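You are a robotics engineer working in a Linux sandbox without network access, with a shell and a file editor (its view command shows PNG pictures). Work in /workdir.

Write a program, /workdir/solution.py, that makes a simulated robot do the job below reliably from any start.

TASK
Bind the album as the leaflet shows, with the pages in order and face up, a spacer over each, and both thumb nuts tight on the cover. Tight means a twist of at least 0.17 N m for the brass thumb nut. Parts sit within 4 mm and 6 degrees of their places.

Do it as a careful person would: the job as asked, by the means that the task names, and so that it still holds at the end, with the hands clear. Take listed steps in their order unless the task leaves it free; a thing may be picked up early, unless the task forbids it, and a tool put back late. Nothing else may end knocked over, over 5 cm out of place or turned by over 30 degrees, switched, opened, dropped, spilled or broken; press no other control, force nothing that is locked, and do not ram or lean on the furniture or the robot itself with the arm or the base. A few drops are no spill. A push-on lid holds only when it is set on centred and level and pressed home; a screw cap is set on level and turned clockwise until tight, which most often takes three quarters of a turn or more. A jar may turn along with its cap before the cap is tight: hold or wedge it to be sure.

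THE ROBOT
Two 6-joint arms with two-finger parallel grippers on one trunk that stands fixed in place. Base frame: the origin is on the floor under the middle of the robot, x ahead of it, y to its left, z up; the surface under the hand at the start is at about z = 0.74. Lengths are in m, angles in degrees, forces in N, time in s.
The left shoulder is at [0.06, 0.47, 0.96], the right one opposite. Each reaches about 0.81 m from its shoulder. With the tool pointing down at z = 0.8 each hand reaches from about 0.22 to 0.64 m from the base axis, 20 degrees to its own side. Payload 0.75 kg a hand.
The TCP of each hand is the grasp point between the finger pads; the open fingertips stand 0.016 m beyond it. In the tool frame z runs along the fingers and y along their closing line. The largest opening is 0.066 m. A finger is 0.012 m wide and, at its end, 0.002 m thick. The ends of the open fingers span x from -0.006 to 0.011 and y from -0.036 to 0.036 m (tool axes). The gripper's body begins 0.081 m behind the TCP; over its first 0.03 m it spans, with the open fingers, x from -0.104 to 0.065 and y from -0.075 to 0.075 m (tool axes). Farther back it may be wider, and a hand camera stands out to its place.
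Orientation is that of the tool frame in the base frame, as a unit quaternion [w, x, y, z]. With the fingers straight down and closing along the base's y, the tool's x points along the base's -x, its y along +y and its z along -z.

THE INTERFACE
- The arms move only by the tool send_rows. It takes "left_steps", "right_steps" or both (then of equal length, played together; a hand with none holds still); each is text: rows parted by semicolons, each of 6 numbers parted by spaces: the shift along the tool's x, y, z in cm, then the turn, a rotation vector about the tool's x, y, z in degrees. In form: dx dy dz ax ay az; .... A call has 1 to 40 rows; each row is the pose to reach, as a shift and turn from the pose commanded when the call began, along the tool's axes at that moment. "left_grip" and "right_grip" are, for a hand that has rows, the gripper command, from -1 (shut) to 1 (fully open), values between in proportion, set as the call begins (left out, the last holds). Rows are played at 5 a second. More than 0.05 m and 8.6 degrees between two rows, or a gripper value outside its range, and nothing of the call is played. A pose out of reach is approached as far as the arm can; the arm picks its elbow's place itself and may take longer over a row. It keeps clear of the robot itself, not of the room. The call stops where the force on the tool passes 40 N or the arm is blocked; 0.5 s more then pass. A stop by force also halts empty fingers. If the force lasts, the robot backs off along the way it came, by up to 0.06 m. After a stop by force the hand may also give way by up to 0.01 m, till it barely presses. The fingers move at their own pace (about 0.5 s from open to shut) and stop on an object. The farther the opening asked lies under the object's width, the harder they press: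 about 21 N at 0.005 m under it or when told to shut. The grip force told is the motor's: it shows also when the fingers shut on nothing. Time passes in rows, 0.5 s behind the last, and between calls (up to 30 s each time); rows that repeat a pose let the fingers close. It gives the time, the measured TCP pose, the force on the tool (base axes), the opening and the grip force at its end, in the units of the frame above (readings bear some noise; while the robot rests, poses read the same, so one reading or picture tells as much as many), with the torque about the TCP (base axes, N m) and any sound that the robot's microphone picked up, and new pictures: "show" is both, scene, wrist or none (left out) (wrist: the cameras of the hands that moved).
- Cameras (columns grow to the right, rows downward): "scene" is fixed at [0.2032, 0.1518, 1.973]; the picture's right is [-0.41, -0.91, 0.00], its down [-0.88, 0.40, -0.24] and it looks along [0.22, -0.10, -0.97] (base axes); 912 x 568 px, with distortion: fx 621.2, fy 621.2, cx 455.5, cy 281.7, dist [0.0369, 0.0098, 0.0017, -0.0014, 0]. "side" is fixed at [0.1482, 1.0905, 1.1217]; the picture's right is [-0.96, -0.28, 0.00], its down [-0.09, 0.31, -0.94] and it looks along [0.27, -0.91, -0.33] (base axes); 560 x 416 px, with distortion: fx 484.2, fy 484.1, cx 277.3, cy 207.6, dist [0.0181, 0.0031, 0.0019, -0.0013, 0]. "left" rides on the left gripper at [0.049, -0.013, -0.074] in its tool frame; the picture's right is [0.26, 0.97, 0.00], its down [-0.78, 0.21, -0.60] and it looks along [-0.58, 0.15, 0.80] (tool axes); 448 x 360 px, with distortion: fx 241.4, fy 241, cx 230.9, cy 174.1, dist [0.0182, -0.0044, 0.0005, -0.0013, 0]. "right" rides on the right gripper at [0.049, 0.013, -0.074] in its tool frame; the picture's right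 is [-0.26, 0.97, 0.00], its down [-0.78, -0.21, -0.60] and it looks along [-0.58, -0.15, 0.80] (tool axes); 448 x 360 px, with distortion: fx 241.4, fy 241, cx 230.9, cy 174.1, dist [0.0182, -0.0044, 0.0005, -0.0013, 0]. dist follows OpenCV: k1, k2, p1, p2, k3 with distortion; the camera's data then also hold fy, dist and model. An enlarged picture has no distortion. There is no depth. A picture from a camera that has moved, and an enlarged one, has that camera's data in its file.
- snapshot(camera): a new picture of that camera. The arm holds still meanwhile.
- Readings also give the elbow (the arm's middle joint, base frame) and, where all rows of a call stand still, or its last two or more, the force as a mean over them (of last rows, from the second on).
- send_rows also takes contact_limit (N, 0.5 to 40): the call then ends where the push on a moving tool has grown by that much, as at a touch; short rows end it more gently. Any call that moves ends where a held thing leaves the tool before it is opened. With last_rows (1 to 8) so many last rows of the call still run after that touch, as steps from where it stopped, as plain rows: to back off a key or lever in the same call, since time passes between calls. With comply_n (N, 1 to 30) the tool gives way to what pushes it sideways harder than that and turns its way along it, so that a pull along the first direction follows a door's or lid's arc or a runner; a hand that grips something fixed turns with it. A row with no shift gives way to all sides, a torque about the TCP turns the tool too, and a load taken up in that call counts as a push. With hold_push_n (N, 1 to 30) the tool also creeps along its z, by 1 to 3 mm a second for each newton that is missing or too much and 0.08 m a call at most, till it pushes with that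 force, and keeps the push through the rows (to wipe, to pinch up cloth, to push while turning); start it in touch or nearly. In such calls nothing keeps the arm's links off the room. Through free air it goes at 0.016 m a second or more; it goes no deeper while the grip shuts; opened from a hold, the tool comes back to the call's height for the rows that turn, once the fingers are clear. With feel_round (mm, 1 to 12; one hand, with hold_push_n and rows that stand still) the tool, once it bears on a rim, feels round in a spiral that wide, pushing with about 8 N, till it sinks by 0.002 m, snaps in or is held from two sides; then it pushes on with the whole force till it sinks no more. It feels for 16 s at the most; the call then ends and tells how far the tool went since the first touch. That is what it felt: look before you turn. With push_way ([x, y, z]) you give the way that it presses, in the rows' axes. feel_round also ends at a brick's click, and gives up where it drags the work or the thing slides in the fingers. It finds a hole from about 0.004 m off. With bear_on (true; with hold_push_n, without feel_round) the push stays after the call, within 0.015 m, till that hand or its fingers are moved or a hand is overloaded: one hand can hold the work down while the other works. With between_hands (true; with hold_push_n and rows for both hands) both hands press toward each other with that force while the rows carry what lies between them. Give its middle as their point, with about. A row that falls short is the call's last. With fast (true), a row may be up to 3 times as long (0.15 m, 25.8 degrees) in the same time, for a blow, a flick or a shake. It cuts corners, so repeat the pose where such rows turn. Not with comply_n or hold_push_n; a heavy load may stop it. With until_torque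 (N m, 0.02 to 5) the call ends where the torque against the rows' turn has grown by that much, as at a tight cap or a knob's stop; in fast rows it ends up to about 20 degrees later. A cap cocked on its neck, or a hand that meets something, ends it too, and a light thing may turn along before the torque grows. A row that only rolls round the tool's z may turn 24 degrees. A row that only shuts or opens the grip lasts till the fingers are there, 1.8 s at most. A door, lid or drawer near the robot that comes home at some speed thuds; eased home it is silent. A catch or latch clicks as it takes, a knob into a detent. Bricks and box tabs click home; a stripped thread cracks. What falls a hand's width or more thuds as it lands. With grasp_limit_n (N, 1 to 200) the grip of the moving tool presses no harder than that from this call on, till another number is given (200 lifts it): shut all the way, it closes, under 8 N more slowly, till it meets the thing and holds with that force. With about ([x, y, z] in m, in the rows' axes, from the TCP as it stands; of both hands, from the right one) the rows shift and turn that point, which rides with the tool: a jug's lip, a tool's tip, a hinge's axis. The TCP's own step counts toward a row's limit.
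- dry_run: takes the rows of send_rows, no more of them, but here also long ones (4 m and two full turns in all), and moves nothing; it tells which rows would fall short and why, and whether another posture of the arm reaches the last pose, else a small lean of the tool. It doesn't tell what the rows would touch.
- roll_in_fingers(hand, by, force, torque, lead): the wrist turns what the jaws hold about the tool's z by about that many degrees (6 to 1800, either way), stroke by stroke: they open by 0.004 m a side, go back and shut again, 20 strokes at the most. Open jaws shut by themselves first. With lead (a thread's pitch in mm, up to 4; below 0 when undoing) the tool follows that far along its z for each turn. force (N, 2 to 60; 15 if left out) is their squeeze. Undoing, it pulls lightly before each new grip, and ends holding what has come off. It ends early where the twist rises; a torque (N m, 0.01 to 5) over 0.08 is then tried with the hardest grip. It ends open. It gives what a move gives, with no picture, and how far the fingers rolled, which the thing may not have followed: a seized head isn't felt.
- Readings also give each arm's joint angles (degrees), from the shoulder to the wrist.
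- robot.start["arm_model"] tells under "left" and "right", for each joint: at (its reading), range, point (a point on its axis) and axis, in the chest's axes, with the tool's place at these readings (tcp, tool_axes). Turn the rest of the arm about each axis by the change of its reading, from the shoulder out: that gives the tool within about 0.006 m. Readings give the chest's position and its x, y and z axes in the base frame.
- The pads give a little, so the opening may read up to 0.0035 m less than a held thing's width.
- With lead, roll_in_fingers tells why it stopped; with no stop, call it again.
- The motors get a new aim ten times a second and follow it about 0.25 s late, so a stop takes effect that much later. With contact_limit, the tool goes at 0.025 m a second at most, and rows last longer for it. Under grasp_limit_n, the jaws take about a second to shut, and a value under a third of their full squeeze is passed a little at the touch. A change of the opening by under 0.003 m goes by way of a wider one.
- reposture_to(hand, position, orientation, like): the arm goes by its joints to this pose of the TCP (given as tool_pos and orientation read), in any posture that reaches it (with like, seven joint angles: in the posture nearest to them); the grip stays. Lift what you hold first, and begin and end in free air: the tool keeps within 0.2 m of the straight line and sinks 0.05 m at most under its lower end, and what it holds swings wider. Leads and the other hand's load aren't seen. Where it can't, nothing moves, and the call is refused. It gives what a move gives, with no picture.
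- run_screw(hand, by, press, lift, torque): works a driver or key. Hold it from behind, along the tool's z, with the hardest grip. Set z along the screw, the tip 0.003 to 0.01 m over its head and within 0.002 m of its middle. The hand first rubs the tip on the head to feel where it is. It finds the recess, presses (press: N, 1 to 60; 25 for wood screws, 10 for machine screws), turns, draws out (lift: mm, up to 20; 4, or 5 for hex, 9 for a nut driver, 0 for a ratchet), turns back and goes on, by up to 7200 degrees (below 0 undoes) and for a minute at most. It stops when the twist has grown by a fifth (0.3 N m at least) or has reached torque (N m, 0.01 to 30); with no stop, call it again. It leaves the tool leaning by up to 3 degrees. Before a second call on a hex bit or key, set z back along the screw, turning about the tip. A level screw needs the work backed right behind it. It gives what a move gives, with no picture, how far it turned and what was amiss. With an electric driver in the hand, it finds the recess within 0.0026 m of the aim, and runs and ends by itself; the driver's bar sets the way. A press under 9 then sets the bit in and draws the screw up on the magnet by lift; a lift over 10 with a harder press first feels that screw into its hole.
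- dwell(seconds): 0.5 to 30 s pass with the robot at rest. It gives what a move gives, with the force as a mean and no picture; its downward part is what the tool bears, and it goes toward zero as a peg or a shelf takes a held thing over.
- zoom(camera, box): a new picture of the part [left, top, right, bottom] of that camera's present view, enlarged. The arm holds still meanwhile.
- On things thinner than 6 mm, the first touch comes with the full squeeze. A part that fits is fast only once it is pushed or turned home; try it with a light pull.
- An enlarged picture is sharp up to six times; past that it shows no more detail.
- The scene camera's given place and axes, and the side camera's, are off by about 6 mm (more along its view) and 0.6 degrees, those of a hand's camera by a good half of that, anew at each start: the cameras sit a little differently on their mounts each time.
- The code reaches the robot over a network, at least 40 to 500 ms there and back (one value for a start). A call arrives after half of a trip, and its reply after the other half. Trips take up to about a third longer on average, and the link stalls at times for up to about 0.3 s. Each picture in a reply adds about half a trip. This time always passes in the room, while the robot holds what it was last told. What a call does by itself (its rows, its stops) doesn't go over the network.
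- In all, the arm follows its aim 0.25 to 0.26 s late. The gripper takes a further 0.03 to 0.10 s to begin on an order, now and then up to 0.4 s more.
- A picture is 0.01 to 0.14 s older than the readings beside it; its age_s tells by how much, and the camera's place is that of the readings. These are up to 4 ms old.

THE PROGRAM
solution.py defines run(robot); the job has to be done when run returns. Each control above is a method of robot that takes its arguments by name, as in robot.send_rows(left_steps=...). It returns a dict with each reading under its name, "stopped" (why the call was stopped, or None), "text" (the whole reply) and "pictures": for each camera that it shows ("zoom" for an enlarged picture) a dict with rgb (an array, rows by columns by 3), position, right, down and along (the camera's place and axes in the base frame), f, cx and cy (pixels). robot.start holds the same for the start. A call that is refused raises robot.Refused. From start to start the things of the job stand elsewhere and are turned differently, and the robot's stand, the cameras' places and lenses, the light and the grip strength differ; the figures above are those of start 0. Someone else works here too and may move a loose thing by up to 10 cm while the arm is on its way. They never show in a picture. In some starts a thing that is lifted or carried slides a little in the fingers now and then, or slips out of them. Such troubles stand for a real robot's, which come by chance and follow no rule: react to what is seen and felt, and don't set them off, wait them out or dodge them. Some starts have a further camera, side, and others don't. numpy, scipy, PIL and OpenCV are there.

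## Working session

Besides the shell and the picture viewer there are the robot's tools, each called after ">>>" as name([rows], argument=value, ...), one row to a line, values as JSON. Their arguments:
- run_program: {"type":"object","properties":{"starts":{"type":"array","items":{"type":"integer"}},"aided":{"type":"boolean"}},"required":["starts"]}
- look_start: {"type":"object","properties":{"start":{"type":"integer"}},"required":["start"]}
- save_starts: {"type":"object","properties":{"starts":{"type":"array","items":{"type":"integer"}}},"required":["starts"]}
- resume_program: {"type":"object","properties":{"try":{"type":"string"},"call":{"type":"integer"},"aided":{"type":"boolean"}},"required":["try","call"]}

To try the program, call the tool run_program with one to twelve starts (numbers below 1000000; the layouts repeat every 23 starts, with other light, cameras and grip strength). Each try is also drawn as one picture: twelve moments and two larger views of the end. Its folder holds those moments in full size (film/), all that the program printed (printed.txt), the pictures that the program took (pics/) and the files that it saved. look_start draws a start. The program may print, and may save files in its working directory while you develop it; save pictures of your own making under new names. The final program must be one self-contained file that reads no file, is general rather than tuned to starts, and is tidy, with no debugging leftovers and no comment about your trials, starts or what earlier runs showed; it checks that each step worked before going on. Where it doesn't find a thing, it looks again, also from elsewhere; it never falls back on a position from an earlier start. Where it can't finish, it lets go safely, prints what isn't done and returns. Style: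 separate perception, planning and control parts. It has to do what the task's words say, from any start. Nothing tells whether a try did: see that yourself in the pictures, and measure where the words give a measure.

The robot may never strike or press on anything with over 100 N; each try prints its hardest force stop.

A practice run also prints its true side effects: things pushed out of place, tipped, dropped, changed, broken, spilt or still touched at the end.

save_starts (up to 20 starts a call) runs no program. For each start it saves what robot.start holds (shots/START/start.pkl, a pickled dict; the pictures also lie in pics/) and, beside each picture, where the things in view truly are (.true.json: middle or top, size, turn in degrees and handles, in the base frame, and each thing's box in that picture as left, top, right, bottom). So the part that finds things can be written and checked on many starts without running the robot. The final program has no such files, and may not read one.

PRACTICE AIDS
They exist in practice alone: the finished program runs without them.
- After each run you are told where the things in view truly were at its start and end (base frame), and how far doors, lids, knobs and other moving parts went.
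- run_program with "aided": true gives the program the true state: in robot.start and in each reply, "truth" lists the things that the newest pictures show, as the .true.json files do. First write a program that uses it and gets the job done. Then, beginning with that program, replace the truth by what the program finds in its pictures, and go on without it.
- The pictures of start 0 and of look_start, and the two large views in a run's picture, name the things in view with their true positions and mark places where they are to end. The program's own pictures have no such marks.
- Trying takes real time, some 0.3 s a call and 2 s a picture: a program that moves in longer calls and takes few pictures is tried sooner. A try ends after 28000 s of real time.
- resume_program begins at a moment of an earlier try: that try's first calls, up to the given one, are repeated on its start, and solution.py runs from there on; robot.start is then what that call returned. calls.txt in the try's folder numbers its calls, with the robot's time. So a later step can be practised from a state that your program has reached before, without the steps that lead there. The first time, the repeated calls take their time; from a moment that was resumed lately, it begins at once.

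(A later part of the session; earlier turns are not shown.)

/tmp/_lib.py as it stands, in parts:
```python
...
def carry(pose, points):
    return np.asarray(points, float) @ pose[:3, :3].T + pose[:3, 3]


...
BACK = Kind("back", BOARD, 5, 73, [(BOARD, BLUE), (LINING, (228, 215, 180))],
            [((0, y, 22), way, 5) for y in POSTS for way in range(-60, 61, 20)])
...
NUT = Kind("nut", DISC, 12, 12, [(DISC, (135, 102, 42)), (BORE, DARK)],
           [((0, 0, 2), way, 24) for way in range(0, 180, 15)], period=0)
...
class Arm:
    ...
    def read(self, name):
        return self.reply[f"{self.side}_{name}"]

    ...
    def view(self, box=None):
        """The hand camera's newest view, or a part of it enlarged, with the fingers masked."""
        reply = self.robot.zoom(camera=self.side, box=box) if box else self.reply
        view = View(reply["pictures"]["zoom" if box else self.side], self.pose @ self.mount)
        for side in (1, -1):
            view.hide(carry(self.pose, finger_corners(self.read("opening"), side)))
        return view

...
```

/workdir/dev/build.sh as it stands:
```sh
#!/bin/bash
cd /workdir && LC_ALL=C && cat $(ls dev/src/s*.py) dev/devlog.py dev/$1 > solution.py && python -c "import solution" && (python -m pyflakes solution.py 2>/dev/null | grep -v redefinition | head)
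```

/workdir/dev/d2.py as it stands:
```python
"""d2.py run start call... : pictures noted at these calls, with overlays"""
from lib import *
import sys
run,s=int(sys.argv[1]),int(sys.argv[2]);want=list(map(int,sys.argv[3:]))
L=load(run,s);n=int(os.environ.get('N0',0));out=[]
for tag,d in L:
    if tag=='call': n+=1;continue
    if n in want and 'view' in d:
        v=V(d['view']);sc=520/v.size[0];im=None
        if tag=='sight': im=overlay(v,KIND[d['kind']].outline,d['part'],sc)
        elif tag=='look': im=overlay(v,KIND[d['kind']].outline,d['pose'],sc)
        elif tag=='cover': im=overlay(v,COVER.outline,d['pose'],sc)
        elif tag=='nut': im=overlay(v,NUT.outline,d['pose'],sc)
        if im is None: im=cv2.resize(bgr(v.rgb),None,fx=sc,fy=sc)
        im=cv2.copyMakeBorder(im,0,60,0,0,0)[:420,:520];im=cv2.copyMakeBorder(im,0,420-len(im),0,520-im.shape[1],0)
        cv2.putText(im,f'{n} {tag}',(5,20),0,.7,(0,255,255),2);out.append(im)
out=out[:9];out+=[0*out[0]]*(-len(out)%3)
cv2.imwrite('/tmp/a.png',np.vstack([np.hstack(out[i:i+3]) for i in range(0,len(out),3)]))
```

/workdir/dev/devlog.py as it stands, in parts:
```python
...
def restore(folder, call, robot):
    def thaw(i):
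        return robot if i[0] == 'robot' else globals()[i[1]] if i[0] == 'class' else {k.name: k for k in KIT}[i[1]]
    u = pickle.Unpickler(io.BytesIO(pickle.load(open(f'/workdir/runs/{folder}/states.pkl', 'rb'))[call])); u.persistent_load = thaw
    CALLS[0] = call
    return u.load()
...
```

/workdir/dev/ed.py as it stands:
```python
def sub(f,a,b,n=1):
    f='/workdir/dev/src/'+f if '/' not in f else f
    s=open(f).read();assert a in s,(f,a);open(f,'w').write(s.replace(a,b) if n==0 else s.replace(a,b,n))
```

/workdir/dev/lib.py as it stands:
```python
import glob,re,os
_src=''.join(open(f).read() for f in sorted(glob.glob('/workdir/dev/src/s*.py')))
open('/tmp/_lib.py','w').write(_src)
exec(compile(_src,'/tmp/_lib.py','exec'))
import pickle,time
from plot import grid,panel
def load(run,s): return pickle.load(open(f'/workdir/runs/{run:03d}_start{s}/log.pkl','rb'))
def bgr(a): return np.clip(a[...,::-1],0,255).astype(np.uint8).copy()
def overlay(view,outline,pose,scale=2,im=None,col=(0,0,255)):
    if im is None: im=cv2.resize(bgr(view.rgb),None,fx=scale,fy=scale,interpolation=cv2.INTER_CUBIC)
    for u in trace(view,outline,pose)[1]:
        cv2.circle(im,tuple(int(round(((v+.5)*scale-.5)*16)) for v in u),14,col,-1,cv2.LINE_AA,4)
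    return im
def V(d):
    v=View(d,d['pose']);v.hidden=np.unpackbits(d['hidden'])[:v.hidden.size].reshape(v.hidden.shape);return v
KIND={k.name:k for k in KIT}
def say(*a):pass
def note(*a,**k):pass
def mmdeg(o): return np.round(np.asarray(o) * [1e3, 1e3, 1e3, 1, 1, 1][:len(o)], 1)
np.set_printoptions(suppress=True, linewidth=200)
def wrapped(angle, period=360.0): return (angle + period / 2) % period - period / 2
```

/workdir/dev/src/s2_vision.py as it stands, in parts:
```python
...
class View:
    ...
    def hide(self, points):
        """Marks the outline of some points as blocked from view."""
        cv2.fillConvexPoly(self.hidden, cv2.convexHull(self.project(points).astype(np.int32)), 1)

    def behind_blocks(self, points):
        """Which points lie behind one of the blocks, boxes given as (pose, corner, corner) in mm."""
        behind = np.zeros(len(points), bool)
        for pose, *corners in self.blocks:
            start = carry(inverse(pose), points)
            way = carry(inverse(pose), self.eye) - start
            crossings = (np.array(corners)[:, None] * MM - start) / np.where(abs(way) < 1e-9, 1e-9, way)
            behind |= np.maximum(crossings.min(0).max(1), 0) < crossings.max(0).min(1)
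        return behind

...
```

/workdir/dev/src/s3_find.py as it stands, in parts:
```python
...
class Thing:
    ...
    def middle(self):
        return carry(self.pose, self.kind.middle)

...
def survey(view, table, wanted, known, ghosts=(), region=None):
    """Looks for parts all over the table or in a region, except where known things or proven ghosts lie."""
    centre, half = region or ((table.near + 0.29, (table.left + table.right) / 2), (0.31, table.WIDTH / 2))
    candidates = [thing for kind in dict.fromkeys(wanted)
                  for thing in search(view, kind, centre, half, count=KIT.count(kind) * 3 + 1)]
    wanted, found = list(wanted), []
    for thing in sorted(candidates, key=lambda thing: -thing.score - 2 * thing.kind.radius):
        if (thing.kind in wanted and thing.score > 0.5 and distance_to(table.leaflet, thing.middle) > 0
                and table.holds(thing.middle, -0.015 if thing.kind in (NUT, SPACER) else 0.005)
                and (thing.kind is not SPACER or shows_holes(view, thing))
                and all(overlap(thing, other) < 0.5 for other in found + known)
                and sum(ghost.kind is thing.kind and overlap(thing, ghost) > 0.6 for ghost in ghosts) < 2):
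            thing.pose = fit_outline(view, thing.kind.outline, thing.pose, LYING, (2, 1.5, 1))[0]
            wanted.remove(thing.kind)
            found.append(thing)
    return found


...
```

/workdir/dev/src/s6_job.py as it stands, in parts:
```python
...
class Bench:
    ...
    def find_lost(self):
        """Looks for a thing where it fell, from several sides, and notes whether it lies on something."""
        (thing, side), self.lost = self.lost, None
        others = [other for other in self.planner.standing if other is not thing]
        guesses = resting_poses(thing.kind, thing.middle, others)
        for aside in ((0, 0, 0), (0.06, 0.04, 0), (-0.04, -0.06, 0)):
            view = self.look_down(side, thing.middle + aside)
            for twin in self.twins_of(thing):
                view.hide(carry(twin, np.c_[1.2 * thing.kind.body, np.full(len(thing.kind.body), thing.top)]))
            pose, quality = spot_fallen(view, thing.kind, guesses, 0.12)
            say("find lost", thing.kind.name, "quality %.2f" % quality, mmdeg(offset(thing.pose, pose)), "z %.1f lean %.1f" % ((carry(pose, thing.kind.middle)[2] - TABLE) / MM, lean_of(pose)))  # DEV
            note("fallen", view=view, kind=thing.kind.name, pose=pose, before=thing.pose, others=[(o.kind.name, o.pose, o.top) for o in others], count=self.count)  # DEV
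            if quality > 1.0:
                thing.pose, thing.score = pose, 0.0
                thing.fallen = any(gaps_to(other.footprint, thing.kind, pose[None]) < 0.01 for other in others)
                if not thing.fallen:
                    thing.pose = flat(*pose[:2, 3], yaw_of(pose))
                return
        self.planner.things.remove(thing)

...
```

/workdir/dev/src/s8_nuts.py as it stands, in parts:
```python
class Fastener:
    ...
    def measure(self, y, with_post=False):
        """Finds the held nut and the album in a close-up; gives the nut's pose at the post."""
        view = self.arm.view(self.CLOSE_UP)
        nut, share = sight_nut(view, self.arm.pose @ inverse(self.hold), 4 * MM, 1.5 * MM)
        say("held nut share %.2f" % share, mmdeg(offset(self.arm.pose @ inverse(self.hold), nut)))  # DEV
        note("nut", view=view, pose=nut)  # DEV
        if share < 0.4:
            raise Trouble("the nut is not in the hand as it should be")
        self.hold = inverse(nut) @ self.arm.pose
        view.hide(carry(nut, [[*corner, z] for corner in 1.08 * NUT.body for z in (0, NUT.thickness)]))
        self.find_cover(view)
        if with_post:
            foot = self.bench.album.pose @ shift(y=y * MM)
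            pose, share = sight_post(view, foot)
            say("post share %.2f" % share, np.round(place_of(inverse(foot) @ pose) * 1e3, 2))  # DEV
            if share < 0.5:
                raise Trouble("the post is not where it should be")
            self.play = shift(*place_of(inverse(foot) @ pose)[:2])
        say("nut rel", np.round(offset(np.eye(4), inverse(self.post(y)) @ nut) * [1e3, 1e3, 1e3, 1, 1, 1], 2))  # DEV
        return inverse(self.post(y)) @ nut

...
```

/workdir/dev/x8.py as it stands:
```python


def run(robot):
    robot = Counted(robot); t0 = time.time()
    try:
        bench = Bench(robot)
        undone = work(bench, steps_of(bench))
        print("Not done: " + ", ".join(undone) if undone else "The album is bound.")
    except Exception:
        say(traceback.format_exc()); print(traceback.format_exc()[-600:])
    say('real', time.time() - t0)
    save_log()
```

>>> run_program(starts=[135,136,137,138,139,140,141,142,143,144,145,146], aided=true)

```text
start 135: the program ran to its end; ended at 1708 s after 672 calls; force stops 0; side effects: none; picture: runs/052_start135/film.png
truly, at the start (base frame, m): album back middle [0.537, 0.092, 0.777], turned 179.0 degrees; orange album page middle [0.306, 0.253, 0.745], turned -85.0 degrees; album spacer middle [0.647, -0.167, 0.744], turned -72.0 degrees; green album page middle [0.301, -0.088, 0.745], turned -96.0 degrees; album spacer middle [0.523, -0.093, 0.744], turned -63.0 degrees; purple album page middle [0.523, 0.51, 0.745], turned -55.0 degrees; album spacer middle [0.443, -0.222, 0.744], turned 88.0 degrees; yellow album page middle [0.322, 0.449, 0.745], turned -94.0 degrees; album spacer middle [0.561, -0.443, 0.744], turned 22.0 degrees; pink album page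 middle [0.473, 0.273, 0.745], turned -86.0 degrees; album spacer middle [0.427, -0.316, 0.744], turned -18.0 degrees; album cover middle [0.292, -0.336, 0.747], turned -91.0 degrees; brass thumb nut middle [0.575, 0.235, 0.746], turned -16.0 degrees; brass thumb nut middle [0.435, -0.045, 0.746], turned -173.0 degrees; album leaflet middle [0.785, 0.126, 0.873], turned -98.0 degrees
truly, at the end (base frame, m): album back middle [0.452, -0.283, 0.777], turned -79.0 degrees; orange album page middle [0.454, -0.288, 0.75], turned -79.0 degrees; album spacer middle [0.441, -0.221, 0.795], turned 101.0 degrees; green album page middle [0.454, -0.289, 0.761], turned -79.0 degrees; album spacer middle [0.441, -0.221, 0.784], turned 101.0 degrees; purple album page middle [0.454, -0.289, 0.772], turned -79.0 degrees; album spacer middle [0.441, -0.222, 0.762], turned 101.0 degrees; yellow album page middle [0.454, -0.289, 0.783], turned -79.0 degrees; album spacer middle [0.44, -0.221, 0.751], turned -79.0 degrees; pink album page middle [0.454, -0.289, 0.794], turned -79.0 degrees; album spacer middle [0.441, -0.222, 0.773], turned -79.0 degrees; album cover middle [0.452, -0.282, 0.807], turned -79.0 degrees; brass thumb nut middle [0.472, -0.216, 0.811], turned -74.0 degrees; brass thumb nut middle [0.409, -0.228, 0.811], turned 109.0 degrees
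The album is bound.

start 136: the program ran to its end; ended at 1893 s after 725 calls; force stops 0; side effects: none; picture: runs/052_start136/film.png
truly, at the start (base frame, m): album back middle [0.428, 0.137, 0.777], turned -92.0 degrees; orange album page middle [0.255, 0.282, 0.745], turned -87.0 degrees; album spacer middle [0.409, -0.001, 0.744], turned 50.0 degrees; green album page middle [0.243, -0.107, 0.745], turned -94.0 degrees; album spacer middle [0.362, -0.157, 0.744], turned -9.0 degrees; purple album page middle [0.486, 0.513, 0.745], turned -90.0 degrees; album spacer middle [0.494, -0.058, 0.744], turned -171.0 degrees; yellow album page middle [0.262, 0.51, 0.745], turned -104.0 degrees; album spacer middle [0.567, -0.208, 0.744], turned 112.0 degrees; pink album page middle [0.417, 0.319, 0.745], turned -92.0 degrees; album spacer middle [0.525, -0.325, 0.744], turned -87.0 degrees; album cover middle [0.328, -0.322, 0.747], turned -102.0 degrees; brass thumb nut middle [0.296, 0.121, 0.746], turned 82.0 degrees; brass thumb nut middle [0.535, 0.032, 0.746], turned -109.0 degrees; album leaflet middle [0.712, 0.215, 0.873], turned -76.0 degrees
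truly, at the end (base frame, m): album back middle [0.373, -0.255, 0.777], turned -96.0 degrees; orange album page middle [0.373, -0.261, 0.75], turned -95.0 degrees; album spacer middle [0.38, -0.193, 0.784], turned -96.0 degrees; green album page middle [0.372, -0.261, 0.761], turned -96.0 degrees; album spacer middle [0.379, -0.193, 0.773], turned -97.0 degrees; purple album page middle [0.371, -0.261, 0.772], turned -97.0 degrees; album spacer middle [0.379, -0.193, 0.795], turned 84.0 degrees; yellow album page middle [0.371, -0.261, 0.783], turned -97.0 degrees; album spacer middle [0.379, -0.193, 0.762], turned 83.0 degrees; pink album page middle [0.372, -0.26, 0.794], turned -96.0 degrees; album spacer middle [0.379, -0.193, 0.751], turned 84.0 degrees; album cover middle [0.372, -0.254, 0.807], turned -96.0 degrees; brass thumb nut middle [0.347, -0.19, 0.811], turned 17.0 degrees; brass thumb nut middle [0.411, -0.196, 0.811], turned 149.0 degrees
While threading the cover: the right arm was stopped in row 8 (right hand): the held thing left the tool; the commanded pose is now the measured one
The album is bound.

start 137: the program ran to its end; ended at 1454 s after 652 calls; force stops 0; side effects: none; picture: runs/052_start137/film.png
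truly, at the start (base frame, m): album back middle [0.432, 0.03, 0.777], turned -90.0 degrees; orange album page middle [0.302, 0.216, 0.745], turned -86.0 degrees; album spacer middle [0.565, -0.034, 0.744], turned 3.0 degrees; green album page middle [0.318, -0.142, 0.745], turned -171.0 degrees; album spacer middle [0.565, -0.188, 0.744], turned -111.0 degrees; purple album page middle [0.517, 0.524, 0.745], turned -97.0 degrees; album spacer middle [0.399, -0.249, 0.744], turned -80.0 degrees; yellow album page middle [0.319, 0.494, 0.745], turned 91.0 degrees; album spacer middle [0.562, -0.27, 0.744], turned -95.0 degrees; pink album page middle [0.503, 0.274, 0.745], turned -39.0 degrees; album spacer middle [0.522, -0.386, 0.744], turned -11.0 degrees; album cover middle [0.305, -0.372, 0.747], turned -88.0 degrees; brass thumb nut middle [0.33, 0.013, 0.746], turned 42.0 degrees; brass thumb nut middle [0.442, -0.116, 0.746], turned -20.0 degrees
truly, at the end (base frame, m): album back middle [0.424, -0.284, 0.777], turned -78.0 degrees; orange album page middle [0.425, -0.29, 0.75], turned -78.0 degrees; album spacer middle [0.411, -0.223, 0.795], turned -78.0 degrees; green album page middle [0.424, -0.291, 0.761], turned -78.0 degrees; album spacer middle [0.41, -0.224, 0.784], turned 102.0 degrees; purple album page middle [0.424, -0.291, 0.772], turned -79.0 degrees; album spacer middle [0.411, -0.223, 0.762], turned -78.0 degrees; yellow album page middle [0.425, -0.29, 0.783], turned -78.0 degrees; album spacer middle [0.41, -0.224, 0.773], turned 102.0 degrees; pink album page middle [0.425, -0.29, 0.794], turned -78.0 degrees; album spacer middle [0.41, -0.223, 0.751], turned 102.0 degrees; album cover middle [0.424, -0.284, 0.807], turned -78.0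 degrees; brass thumb nut middle [0.442, -0.217, 0.811], turned -116.0 degrees; brass thumb nut middle [0.379, -0.23, 0.811], turned -24.0 degrees
The album is bound.

start 138: the program ran to its end; ended at 1400 s after 627 calls; force stops 0; side effects: none; picture: runs/052_start138/film.png
truly, at the start (base frame, m): album back middle [0.606, 0.064, 0.777], turned -14.0 degrees; orange album page middle [0.383, 0.334, 0.745], turned -85.0 degrees; album spacer middle [0.483, -0.057, 0.744], turned -172.0 degrees; green album page middle [0.362, -0.054, 0.745], turned 100.0 degrees; album spacer middle [0.647, -0.265, 0.744], turned 130.0 degrees; purple album page middle [0.585, 0.5, 0.745], turned 74.0 degrees; album spacer middle [0.614, -0.432, 0.744], turned 30.0 degrees; yellow album page middle [0.368, 0.534, 0.745], turned -68.0 degrees; album spacer middle [0.512, -0.234, 0.744], turned 72.0 degrees; pink album page middle [0.609, 0.26, 0.745], turned -48.0 degrees; album spacer middle [0.475, -0.413, 0.744], turned -43.0 degrees; album cover middle [0.35, -0.297, 0.747], turned -90.0 degrees; brass thumb nut middle [0.446, 0.068, 0.746], turned -165.0 degrees; brass thumb nut middle [0.535, -0.152, 0.746], turned -19.0 degrees
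truly, at the end (base frame, m): album back middle [0.362, -0.269, 0.777], turned -93.0 degrees; orange album page middle [0.362, -0.276, 0.75], turned -93.0 degrees; album spacer middle [0.365, -0.207, 0.784], turned 87.0 degrees; green album page middle [0.362, -0.276, 0.761], turned -93.0 degrees; album spacer middle [0.366, -0.207, 0.795], turned -94.0 degrees; purple album page middle [0.362, -0.275, 0.772], turned -93.0 degrees; album spacer middle [0.365, -0.207, 0.773], turned -93.0 degrees; yellow album page middle [0.362, -0.276, 0.783], turned -93.0 degrees; album spacer middle [0.365, -0.208, 0.762], turned -93.0 degrees; pink album page middle [0.361, -0.275, 0.794], turned -93.0 degrees; album spacer middle [0.366, -0.207, 0.751], turned 87.0 degrees; album cover middle [0.362, -0.269, 0.807], turned -94.0 degrees; brass thumb nut middle [0.398, -0.209, 0.811], turned 109.0 degrees; brass thumb nut middle [0.334, -0.206, 0.811], turned -25.0 degrees
The album is bound.

start 139: the program ran to its end; ended at 1720 s after 708 calls; force stops 0; side effects: none; picture: runs/052_start139/film.png
truly, at the start (base frame, m): album back middle [0.481, 0.025, 0.777], turned -110.0 degrees; orange album page middle [0.316, 0.152, 0.745], turned 99.0 degrees; album spacer middle [0.47, -0.1, 0.744], turned -95.0 degrees; green album page middle [0.331, -0.167, 0.745], turned -90.0 degrees; album spacer middle [0.551, -0.184, 0.744], turned -67.0 degrees; purple album page middle [0.539, 0.466, 0.745], turned 2.0 degrees; album spacer middle [0.477, -0.252, 0.744], turned -89.0 degrees; yellow album page middle [0.29, 0.391, 0.745], turned -89.0 degrees; album spacer middle [0.51, -0.367, 0.744], turned -124.0 degrees; pink album page middle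 [0.463, 0.233, 0.745], turned -98.0 degrees; album spacer middle [0.546, -0.492, 0.744], turned -83.0 degrees; album cover middle [0.3, -0.38, 0.747], turned -87.0 degrees; brass thumb nut middle [0.228, -0.158, 0.746], turned 28.0 degrees; brass thumb nut middle [0.345, -0.023, 0.746], turned -93.0 degrees; album leaflet middle [0.742, 0.139, 0.873], turned -75.0 degrees
truly, at the end (base frame, m): album back middle [0.478, -0.318, 0.777], turned -64.0 degrees; orange album page middle [0.481, -0.324, 0.75], turned -63.0 degrees; album spacer middle [0.45, -0.263, 0.751], turned 116.0 degrees; green album page middle [0.481, -0.324, 0.761], turned -64.0 degrees; album spacer middle [0.451, -0.262, 0.795], turned 116.0 degrees; purple album page middle [0.481, -0.324, 0.772], turned -64.0 degrees; album spacer middle [0.451, -0.263, 0.762], turned -64.0 degrees; yellow album page middle [0.481, -0.324, 0.783], turned -64.0 degrees; album spacer middle [0.45, -0.263, 0.784], turned -64.0 degrees; pink album page middle [0.482, -0.324, 0.794], turned -64.0 degrees; album spacer middle [0.451, -0.263, 0.773], turned 116.0 degrees; album cover middle [0.479, -0.318, 0.807], turned -63.0 degrees; brass thumb nut middle [0.479, -0.248, 0.811], turned -41.0 degrees; brass thumb nut middle [0.422, -0.277, 0.811], turned -125.0 degrees
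The album is bound.

start 140: the program ran to its end; ended at 1710 s after 661 calls; force stops 0; side effects: none; picture: runs/052_start140/film.png
truly, at the start (base frame, m): album back middle [0.384, 0.013, 0.777], turned -101.0 degrees; orange album page middle [0.286, 0.199, 0.745], turned -89.0 degrees; album spacer middle [0.525, -0.14, 0.744], turned 94.0 degrees; green album page middle [0.318, -0.204, 0.745], turned -76.0 degrees; album spacer middle [0.495, -0.203, 0.744], turned -97.0 degrees; purple album page middle [0.57, 0.49, 0.745], turned 119.0 degrees; album spacer middle [0.485, -0.266, 0.744], turned -80.0 degrees; yellow album page middle [0.316, 0.431, 0.745], turned -91.0 degrees; album spacer middle [0.551, -0.077, 0.744], turned -107.0 degrees; pink album page middle [0.487, 0.223, 0.745], turned -73.0 degrees; album spacer middle [0.48, -0.394, 0.744], turned -163.0 degrees; album cover middle [0.326, -0.425, 0.747], turned 58.0 degrees; brass thumb nut middle [0.509, 0.096, 0.746], turned -37.0 degrees; brass thumb nut middle [0.281, 0.043, 0.746], turned 38.0 degrees
truly, at the end (base frame, m): album back middle [0.329, -0.229, 0.777], turned -87.0 degrees; orange album page middle [0.33, -0.235, 0.75], turned -87.0 degrees; album spacer middle [0.325, -0.167, 0.784], turned -87.0 degrees; green album page middle [0.328, -0.235, 0.761], turned -87.0 degrees; album spacer middle [0.325, -0.167, 0.773], turned 93.0 degrees; purple album page middle [0.328, -0.236, 0.772], turned -87.0 degrees; album spacer middle [0.325, -0.167, 0.762], turned 93.0 degrees; yellow album page middle [0.329, -0.236, 0.783], turned -87.0 degrees; album spacer middle [0.325, -0.167, 0.795], turned 93.0 degrees; pink album page middle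 [0.328, -0.235, 0.794], turned -87.0 degrees; album spacer middle [0.325, -0.166, 0.751], turned 93.0 degrees; album cover middle [0.328, -0.229, 0.807], turned -87.0 degrees; brass thumb nut middle [0.357, -0.165, 0.811], turned -124.0 degrees; brass thumb nut middle [0.293, -0.169, 0.811], turned 7.0 degrees
While fastening a nut: the nut is not where it was
While fastening a nut: the nut is not where it was
The album is bound.

start 141: the program ran to its end; ended at 1481 s after 607 calls; force stops 0; side effects: none; picture: runs/052_start141/film.png
truly, at the start (base frame, m): album back middle [0.543, 0.022, 0.777], turned 162.0 degrees; orange album page middle [0.314, 0.224, 0.745], turned -72.0 degrees; album spacer middle [0.539, -0.128, 0.744], turned -87.0 degrees; green album page middle [0.318, -0.197, 0.745], turned -86.0 degrees; album spacer middle [0.522, -0.187, 0.744], turned -82.0 degrees; purple album page middle [0.614, 0.449, 0.745], turned -45.0 degrees; album spacer middle [0.289, 0.006, 0.744], turned 92.0 degrees; yellow album page middle [0.339, 0.436, 0.745], turned -4.0 degrees; album spacer middle [0.532, -0.339, 0.744], turned -84.0 degrees; pink album page middle [0.525, 0.208, 0.745], turned -157.0 degrees; album spacer middle [0.477, -0.421, 0.744], turned -140.0 degrees; album cover middle [0.33, -0.463, 0.747], turned 92.0 degrees; brass thumb nut middle [0.234, 0.057, 0.746], turned -7.0 degrees; brass thumb nut middle [0.353, 0.059, 0.746], turned 71.0 degrees
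truly, at the end (base frame, m): album back middle [0.354, -0.252, 0.777], turned -89.0 degrees; orange album page middle [0.354, -0.258, 0.75], turned -89.0 degrees; album spacer middle [0.352, -0.19, 0.795], turned 91.0 degrees; green album page middle [0.353, -0.259, 0.761], turned -89.0 degrees; album spacer middle [0.352, -0.19, 0.784], turned 91.0 degrees; purple album page middle [0.354, -0.258, 0.772], turned -89.0 degrees; album spacer middle [0.353, -0.19, 0.773], turned -89.0 degrees; yellow album page middle [0.353, -0.259, 0.783], turned -89.0 degrees; album spacer middle [0.353, -0.19, 0.751], turned 91.0 degrees; pink album page middle [0.354, -0.258, 0.794], turned -89.0 degrees; album spacer middle [0.353, -0.19, 0.762], turned 91.0 degrees; album cover middle [0.353, -0.251, 0.807], turned -89.0 degrees; brass thumb nut middle [0.321, -0.191, 0.811], turned -132.0 degrees; brass thumb nut middle [0.385, -0.189, 0.811], turned -43.0 degrees
The album is bound.

start 142: the program ran to its end; ended at 1903 s after 736 calls; force stops 0; side effects: none; picture: runs/052_start142/film.png
truly, at the start (base frame, m): album back middle [0.376, 0.08, 0.777], turned -94.0 degrees; orange album page middle [0.36, 0.295, 0.745], turned 62.0 degrees; album spacer middle [0.509, 0.084, 0.744], turned -142.0 degrees; green album page middle [0.376, -0.13, 0.745], turned -82.0 degrees; album spacer middle [0.579, -0.101, 0.744], turned -75.0 degrees; purple album page middle [0.594, 0.459, 0.745], turned -180.0 degrees; album spacer middle [0.555, -0.175, 0.744], turned -77.0 degrees; yellow album page middle [0.368, 0.52, 0.745], turned 76.0 degrees; album spacer middle [0.642, -0.237, 0.744], turned -97.0 degrees; pink album page middle [0.569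, 0.266, 0.745], turned -79.0 degrees; album spacer middle [0.539, -0.367, 0.744], turned 150.0 degrees; album cover middle [0.382, -0.34, 0.747], turned -167.0 degrees; brass thumb nut middle [0.591, 0.132, 0.746], turned 163.0 degrees; brass thumb nut middle [0.482, -0.011, 0.746], turned -103.0 degrees
truly, at the end (base frame, m): album back middle [0.436, -0.305, 0.777], turned -82.0 degrees; orange album page middle [0.436, -0.311, 0.75], turned -83.0 degrees; album spacer middle [0.428, -0.243, 0.795], turned 98.0 degrees; green album page middle [0.437, -0.312, 0.761], turned -82.0 degrees; album spacer middle [0.427, -0.243, 0.784], turned 97.0 degrees; purple album page middle [0.435, -0.311, 0.772], turned -83.0 degrees; album spacer middle [0.427, -0.243, 0.762], turned 98.0 degrees; yellow album page middle [0.436, -0.311, 0.783], turned -83.0 degrees; album spacer middle [0.427, -0.244, 0.773], turned 97.0 degrees; pink album page middle [0.437, -0.311, 0.794], turned -82.0 degrees; album spacer middle [0.428, -0.244, 0.751], turned -82.0 degrees; album cover middle [0.436, -0.305, 0.807], turned -83.0 degrees; brass thumb nut middle [0.459, -0.239, 0.811], turned 110.0 degrees; brass thumb nut middle [0.396, -0.248, 0.811], turned 179.0 degrees
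While threading the green page: the right arm was stopped in row 11 (right hand): the held thing left the tool; the commanded pose is now the measured one
The album is bound.

start 143: the program ran to its end; ended at 1556 s after 678 calls; force stops 0; side effects: none; picture: runs/052_start143/film.png
truly, at the start (base frame, m): album back middle [0.509, 0.0, 0.777], turned 5.0 degrees; orange album page middle [0.406, 0.174, 0.745], turned -84.0 degrees; album spacer middle [0.607, -0.131, 0.744], turned 27.0 degrees; green album page middle [0.396, -0.242, 0.745], turned -89.0 degrees; album spacer middle [0.502, -0.105, 0.744], turned 87.0 degrees; purple album page middle [0.622, 0.405, 0.745], turned 88.0 degrees; album spacer middle [0.569, -0.323, 0.744], turned -121.0 degrees; yellow album page middle [0.434, 0.399, 0.745], turned -103.0 degrees; album spacer middle [0.709, -0.219, 0.744], turned -19.0 degrees; pink album page middle [0.6, 0.162, 0.745], turned 13.0 degrees; album spacer middle [0.734, -0.398, 0.744], turned 87.0 degrees; album cover middle [0.433, -0.434, 0.747], turned -95.0 degrees; brass thumb nut middle [0.35, -0.016, 0.746], turned 1.0 degrees; brass thumb nut middle [0.369, -0.079, 0.746], turned -23.0 degrees
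truly, at the end (base frame, m): album back middle [0.399, -0.255, 0.777], turned -90.0 degrees; orange album page middle [0.4, -0.261, 0.75], turned -90.0 degrees; album spacer middle [0.399, -0.193, 0.773], turned -90.0 degrees; green album page middle [0.399, -0.262, 0.761], turned -90.0 degrees; album spacer middle [0.399, -0.193, 0.762], turned -90.0 degrees; purple album page middle [0.399, -0.262, 0.772], turned -90.0 degrees; album spacer middle [0.399, -0.193, 0.751], turned 90.0 degrees; yellow album page middle [0.399, -0.262, 0.783], turned -90.0 degrees; album spacer middle [0.399, -0.193, 0.795], turned 90.0 degrees; pink album page middle [0.399, -0.262, 0.794], turned -90.0 degrees; album spacer middle [0.399, -0.193, 0.784], turned -90.0 degrees; album cover middle [0.399, -0.255, 0.807], turned -90.0 degrees; brass thumb nut middle [0.431, -0.193, 0.811], turned -142.0 degrees; brass thumb nut middle [0.367, -0.193, 0.811], turned -96.0 degrees
The album is bound.

start 144: the program ran to its end; ended at 1817 s after 712 calls; force stops 0; side effects: none; picture: runs/052_start144/film.png
truly, at the start (base frame, m): album back middle [0.43, 0.147, 0.777], turned -90.0 degrees; orange album page middle [0.278, 0.227, 0.745], turned -105.0 degrees; album spacer middle [0.501, -0.011, 0.744], turned -20.0 degrees; green album page middle [0.264, -0.042, 0.745], turned 3.0 degrees; album spacer middle [0.406, -0.137, 0.744], turned -90.0 degrees; purple album page middle [0.5, 0.58, 0.745], turned 101.0 degrees; album spacer middle [0.553, -0.194, 0.744], turned -149.0 degrees; yellow album page middle [0.24, 0.553, 0.745], turned 84.0 degrees; album spacer middle [0.425, -0.183, 0.744], turned -91.0 degrees; pink album page middle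 [0.5, 0.346, 0.745], turned 97.0 degrees; album spacer middle [0.438, -0.362, 0.744], turned 51.0 degrees; album cover middle [0.262, -0.227, 0.747], turned -103.0 degrees; brass thumb nut middle [0.53, 0.119, 0.746], turned -76.0 degrees; brass thumb nut middle [0.263, 0.078, 0.746], turned 33.0 degrees; album leaflet middle [0.718, 0.115, 0.873], turned -81.0 degrees
truly, at the end (base frame, m): album back middle [0.418, -0.301, 0.777], turned -94.0 degrees; orange album page middle [0.418, -0.307, 0.75], turned -94.0 degrees; album spacer middle [0.423, -0.239, 0.795], turned 85.0 degrees; green album page middle [0.418, -0.307, 0.761], turned -94.0 degrees; album spacer middle [0.422, -0.239, 0.762], turned 86.0 degrees; purple album page middle [0.417, -0.307, 0.772], turned -95.0 degrees; album spacer middle [0.423, -0.238, 0.773], turned 85.0 degrees; yellow album page middle [0.417, -0.307, 0.783], turned -95.0 degrees; album spacer middle [0.423, -0.238, 0.784], turned 85.0 degrees; pink album page middle [0.417, -0.307, 0.794], turned -95.0 degrees; album spacer middle [0.423, -0.239, 0.751], turned 86.0 degrees; album cover middle [0.418, -0.3, 0.807], turned -95.0 degrees; brass thumb nut middle [0.455, -0.241, 0.811], turned -169.0 degrees; brass thumb nut middle [0.391, -0.236, 0.811], turned -56.0 degrees
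The album is bound.

start 145: the program ran to its end; ended at 1399 s after 579 calls; force stops 0; side effects: none; picture: runs/052_start145/film.png
truly, at the start (base frame, m): album back middle [0.455, 0.028, 0.777], turned -8.0 degrees; orange album page middle [0.319, 0.225, 0.745], turned -79.0 degrees; album spacer middle [0.473, -0.183, 0.744], turned -94.0 degrees; green album page middle [0.328, -0.226, 0.745], turned -103.0 degrees; album spacer middle [0.482, -0.09, 0.744], turned -118.0 degrees; purple album page middle [0.522, 0.454, 0.745], turned -172.0 degrees; album spacer middle [0.591, -0.254, 0.744], turned -67.0 degrees; yellow album page middle [0.31, 0.435, 0.745], turned -108.0 degrees; album spacer middle [0.522, -0.341, 0.744], turned -97.0 degrees; pink album page middle [0.532, 0.196, 0.745], turned -170.0 degrees; album spacer middle [0.499, -0.446, 0.744], turned 156.0 degrees; album cover middle [0.316, -0.415, 0.747], turned -168.0 degrees; brass thumb nut middle [0.318, -0.039, 0.746], turned -70.0 degrees; brass thumb nut middle [0.28, 0.016, 0.746], turned -35.0 degrees
truly, at the end (base frame, m): album back middle [0.325, -0.227, 0.777], turned -89.0 degrees; orange album page middle [0.325, -0.233, 0.75], turned -89.0 degrees; album spacer middle [0.323, -0.165, 0.773], turned 91.0 degrees; green album page middle [0.324, -0.234, 0.761], turned -89.0 degrees; album spacer middle [0.324, -0.165, 0.784], turned 91.0 degrees; purple album page middle [0.325, -0.234, 0.772], turned -89.0 degrees; album spacer middle [0.323, -0.165, 0.795], turned 91.0 degrees; yellow album page middle [0.325, -0.233, 0.783], turned -89.0 degrees; album spacer middle [0.323, -0.164, 0.751], turned 91.0 degrees; pink album page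 middle [0.325, -0.233, 0.794], turned -89.0 degrees; album spacer middle [0.323, -0.165, 0.762], turned -89.0 degrees; album cover middle [0.325, -0.226, 0.807], turned -89.0 degrees; brass thumb nut middle [0.292, -0.166, 0.811], turned -150.0 degrees; brass thumb nut middle [0.356, -0.164, 0.811], turned -57.0 degrees
The album is bound.

start 146: the program ran to its end; ended at 1806 s after 724 calls; force stops 0; side effects: none; picture: runs/052_start146/film.png
truly, at the start (base frame, m): album back middle [0.421, 0.175, 0.777], turned -97.0 degrees; orange album page middle [0.309, 0.381, 0.745], turned -86.0 degrees; album spacer middle [0.559, 0.174, 0.744], turned -19.0 degrees; green album page middle [0.309, -0.047, 0.745], turned -105.0 degrees; album spacer middle [0.505, -0.326, 0.744], turned -90.0 degrees; purple album page middle [0.613, 0.621, 0.745], turned 8.0 degrees; album spacer middle [0.477, -0.04, 0.744], turned -73.0 degrees; yellow album page middle [0.286, 0.586, 0.745], turned -90.0 degrees; album spacer middle [0.483, -0.135, 0.744], turned 65.0 degrees; pink album page middle [0.514, 0.42, 0.745], turned -173.0 degrees; album spacer middle [0.542, -0.226, 0.744], turned -123.0 degrees; album cover middle [0.308, -0.251, 0.747], turned -79.0 degrees; brass thumb nut middle [0.245, 0.124, 0.746], turned 166.0 degrees; brass thumb nut middle [0.422, 0.044, 0.746], turned -15.0 degrees; album leaflet middle [0.74, 0.1, 0.873], turned -83.0 degrees
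truly, at the end (base frame, m): album back middle [0.378, -0.26, 0.777], turned -93.0 degrees; orange album page middle [0.377, -0.267, 0.75], turned -93.0 degrees; album spacer middle [0.381, -0.198, 0.795], turned 87.0 degrees; green album page middle [0.376, -0.267, 0.761], turned -93.0 degrees; album spacer middle [0.38, -0.198, 0.762], turned 87.0 degrees; purple album page middle [0.377, -0.266, 0.772], turned -93.0 degrees; album spacer middle [0.38, -0.198, 0.773], turned 87.0 degrees; yellow album page middle [0.377, -0.267, 0.783], turned -93.0 degrees; album spacer middle [0.381, -0.198, 0.751], turned -93.0 degrees; pink album page middle [0.377, -0.266, 0.794], turned -93.0 degrees; album spacer middle [0.38, -0.198, 0.784], turned 87.0 degrees; album cover middle [0.377, -0.26, 0.807], turned -93.0 degrees; brass thumb nut middle [0.349, -0.197, 0.811], turned 68.0 degrees; brass thumb nut middle [0.413, -0.2, 0.811], turned -110.0 degrees
The album is bound.
```

```bash
cd /workdir; grep -B5 -A7 "TROUBLE" runs/052_start140/say.txt | cut -c1-170; cd dev; C=$(grep TROUBLE ../runs/052_start140/say.txt | tr -d '[]' | awk '{print $1}' | tr '\n' ' '); echo $C; set -- $C; python d2.py 52 140 $(seq $(($1-8)) $(($2+12)))
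```

```text
[503] CHECKPOINT fastening a nut
[505] map album 0.82 [ 1.5  1.7  0.5  0.   0.  -0.3]
[505] map 1 of 1 []
[505] move nut right tilt 26  [ 0.313 -0.141] -> (array([ 0.283, -0.076]), -30)
[506] look right nut grid True quality 0.76 moved [-28.  -15.8  -0.   -0.   -0.    0.1] err [-0.9  0.1 -0.6  2.8]
[506] TROUBLE fastening a nut the nut is not where it was 
[510] map album 0.82 [ 1.5  1.7  0.5  0.   0.  -0.3]
[510] map 1 of 1 []
[510] move nut left tilt -26  [ 0.313 -0.141] -> (array([ 0.358, -0.076]), 30)
[512] look left nut grid True quality 0.88 moved [-29.3  -9.7   0.   -0.   -0.   -0.2] err [ 1.4 -3.3  1.6  1.9]
[512] TROUBLE fastening a nut the nut is not where it was 
[517] map album 0.82 [ 1.5  1.7  0.5  0.   0.  -0.3]
[517] map 1 of 1 []
[517] move nut left tilt -10  [0.515 0.101] -> (array([ 0.283, -0.016]), -30)
[519] look left nut grid True quality 1.78 moved [-3.5 -5.1 -0.1  0.  -0.   0.1] err [-0.6 -3.7  0.9  1.4]
[520] look left nut grid True quality 1.79 moved [-0.3 -1.1 -0.1  0.  -0.  -0.1] err [-0.7 -3.6  0.8  1.7]
[522] grasp off [1.  1.1 0.6 0.1 0.1 0.1]
[523] closed 0.0226 33.0 off [ 1.7  0.5  0.8  0.1 -0.1  0.1]
506 512
```

View /tmp/a.png

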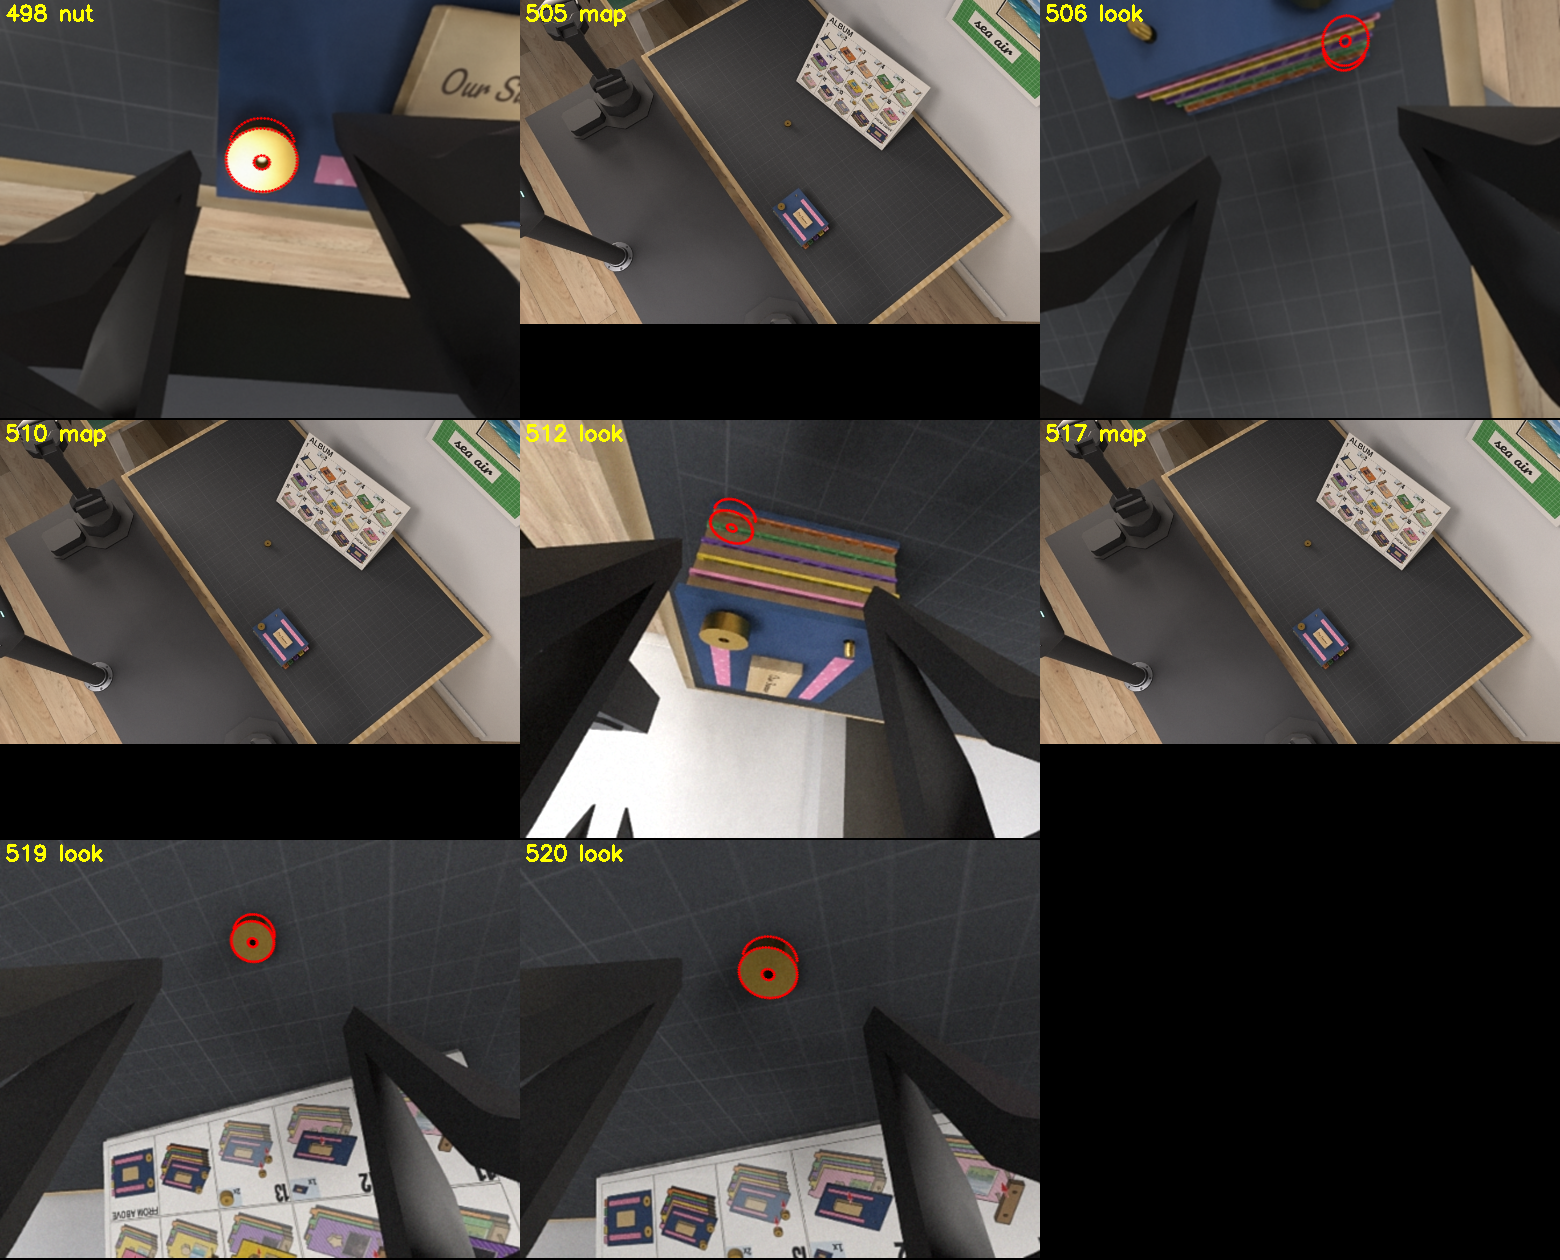

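```bash
cd /workdir/dev; cat > /tmp/e.py <<'E'
import sys; sys.path.insert(0,'/workdir/dev')
from ed import sub
sub('s2_vision.py','''    def behind_blocks(self, points):''','''    def hide_prism(self, pose, polygon, height):
        self.hide(carry(pose, [[*corner, z] for corner in polygon for z in (0, height)]))

    def behind_blocks(self, points):''')
sub('s3_find.py','''    candidates = [thing for kind in dict.fromkeys(wanted)
''','''    for thing in known:
        if thing.kind is BACK:
            view.hide_prism(thing.pose, BACK.body, thing.top + NUT.thickness)
    candidates = [thing for kind in dict.fromkeys(wanted)
''')
sub('s6_job.py','view.hide(carry(twin, np.c_[1.2 * thing.kind.body, np.full(len(thing.kind.body), thing.top)]))','view.hide_prism(twin, 1.2 * thing.kind.body, thing.top)')
sub('s8_nuts.py','view.hide(carry(nut, [[*corner, z] for corner in 1.08 * NUT.body for z in (0, NUT.thickness)]))','view.hide_prism(nut, 1.08 * NUT.body, NUT.thickness)')
E
python /tmp/e.py; cat > i4.py <<'E'
# survey on logged maps, with the album masked
from lib import *
import sys,io
exec(open('/workdir/dev/devlog.py').read())
for run,s in ((52,140),(52,141),(52,139),(52,145),(51,131),(52,136),(51,151)):
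    S=sorted(pickle.load(open(f'/workdir/runs/{run:03d}_start{s}/states.pkl','rb')));n=0
    for tag,d in load(run,s):
        if tag=='call': n+=1;continue
        if tag=='map' and n>350:
            b,_=restore(f'{run:03d}_start{s}',max(c for c in S if c<=n),None)
            v=V(d['view']);f=survey(v,b.planner.table,b.loose,[b.album])
            old=[(k,np.round(carry(p,KIND[k].middle)[:2],2).tolist()) for k,p,_ in d['things']];new=[(t.kind.name,np.round(t.middle[:2],2).tolist()) for t in f]
            print(s,n,len(b.loose),'same' if sorted(old)==sorted(new) else (old,new))
E
python i4.py
```

```text
140 505 1 ([('nut', [0.31, -0.14])], [('nut', [0.52, 0.1])])
140 510 1 ([('nut', [0.31, -0.14])], [('nut', [0.52, 0.1])])
140 517 1 same
141 380 2 same
141 473 1 same
139 358 5 same
139 409 4 same
139 575 1 same
131 482 1 same
136 357 5 same
136 439 3 same
136 472 2 same
136 579 1 same
151 364 5 same
151 402 4 same
151 467 2 same
151 565 1 same
```

```bash
cd /workdir; ls -d runs/0[345]*_start* | wc -l; grep -H -i "nut" runs/0[345]*_start*/printed.txt | grep While | cut -c1-170 | sed 's/printed.txt//; s/; the commanded.*//' | uniq -c; grep -H "find lost nut" runs/0[345]*_start*/say.txt | cut -c1-150
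```

```text
135
      1 runs/035_start0/:While fastening a nut: the nut does not get tight
      5 runs/035_start0/:While fastening a nut: the album is not where it was
      3 runs/035_start1/:While fastening a nut: the fingers missed the nut
      1 runs/035_start1/:While fastening a nut: the right arm fell short
      2 runs/035_start1/:While fastening a nut: the fingers missed the nut
      3 runs/035_start1/:While fastening a nut: the album is not where it was
      1 runs/035_start2/:While fastening a nut: the nut turns on without getting tight
      1 runs/035_start2/:While fastening a nut: the nut does not get tight
      4 runs/035_start2/:While fastening a nut: the album is not where it was
      1 runs/035_start3/:While fastening a nut: the fingers missed the nut
      1 runs/035_start3/:While fastening a nut: the nut is not on its post
      4 runs/035_start3/:While fastening a nut: the album is not where it was
      1 runs/037_start4/:While fastening a nut: the nut is not on its post
      5 runs/037_start4/:While fastening a nut: the nut is not where it was
      6 runs/037_start5/:While checking a nut: the nut does not sit on the cover
      3 runs/037_start6/:While fastening a nut: the nut is not on its post
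      1 runs/037_start6/:While fastening a nut: the album is not where it was
      4 runs/037_start6/:While fastening a nut: the nut is not where it was
      6 runs/037_start7/:While checking a nut: the nut does not sit on the cover
      1 runs/039_start10/:While fastening a nut: the right arm was stopped in row 7 (right hand): the held thing left the tool
      1 runs/041_start21/:While fastening a nut: the left arm was stopped in row 9 (left hand): the held thing left the tool
      1 runs/041_start21/:While fastening a nut: the nut is not on its post
      4 runs/041_start21/:While fastening a nut: the nut does not get tight
      1 runs/041_start22/:While checking a nut: the nut is not on its post
      1 runs/043_start50/:While fastening a nut: the right arm was stopped in row 3 (right hand): the held thing left the tool
      5 runs/043_start50/:While fastening a nut: the album is not where it was
      1 runs/044_start48/:While checking a nut: the nut is not on its post
      1 runs/044_start59/:While checking a nut: the nut is not on its post
      1 runs/044_start60/:While fastening a nut: the right arm was stopped in row 11 (right hand): the held thing left the tool
      1 runs/044_start60/:While fastening a nut: the right arm was sent out of reach
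      1 runs/046_start101/:While checking a nut: the nut is not on its post
      1 runs/046_start107/:While fastening a nut: the right arm was stopped in row 8 (right hand): the held thing left the tool
      1 runs/047_start114/:While fastening a nut: the nut is not on its post
      1 runs/047_start115/:While fastening a nut: the right arm was stopped in row 14 (right hand): the held thing left the tool
      1 runs/047_start121/:While fastening a nut: the post is not where it should be
      1 runs/047_start122/:While fastening a nut: the post is not where it should be
      1 runs/048_start127/:While fastening a nut: the nut is not in the hand as it should be
      1 runs/051_start176/:While checking a nut: the nut is not on its post
      2 runs/052_start140/:While fastening a nut: the nut is not where it was
runs/040_start0/say.txt:[119] find lost nut quality 1.57 [  1.8  -1.8 -91.   -6.3   2.1  42.6] z 1.9 lean 6.7
runs/040_start0/say.txt:[158] find lost nut quality 1.73 [  6.2  -2.8 -55.3   0.4 -16.5 -48.8] z -8.2 lean 15.6
runs/040_start19/say.txt:[233] find lost nut quality 1.64 [-18.3 -11.5 -54.1 -16.8   3.1 144.5] z -5.4 lean 13.3
runs/040_start2/say.txt:[121] find lost nut quality 1.69 [  -0.6    1.   -46.8  -16.2   -0.2 -152.2] z 0.8 lean 11.8
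runs/040_start4/say.txt:[348] find lost nut quality 1.67 [ -3.3  -2.3 -53.4  -3.4  -6.6  91.5] z -4.2 lean 6.7
runs/040_start6/say.txt:[215] find lost nut quality 1.80 [  8.1   1.6 -57.4 -15.9 -16.4 157.7] z -7.1 lean 16.2
runs/040_start6/say.txt:[231] find lost nut quality 1.67 [-47.3  99.5 -22.8  -1.3  27.3  10.4] z 15.1 lean 8.0
runs/041_start21/say.txt:[511] find lost nut quality 1.62 [ 68.9  72.7 -47.2  -0.4   0.   11.2] z -0.1 lean 0.0
runs/044_start60/say.txt:[405] find lost nut quality 1.67 [  11.6  114.5 -113.5    0.1   -0.    13.8] z -0.0 lean 0.0
runs/047_start115/say.txt:[393] find lost nut quality 0.58 [  40.8 -113.  -110.4    0.4   -0.1  -41.8] z 0.0 lean 0.0
runs/047_start115/say.txt:[394] find lost nut quality 1.33 [ 120.6    9.9 -110.5    0.3   -0.1  -41.7] z -0.1 lean 0.0
```

```bash
cd /workdir; dev/build.sh x8.py; cp -r dev/src dev/old/src_053
```

```text
(no output)
```

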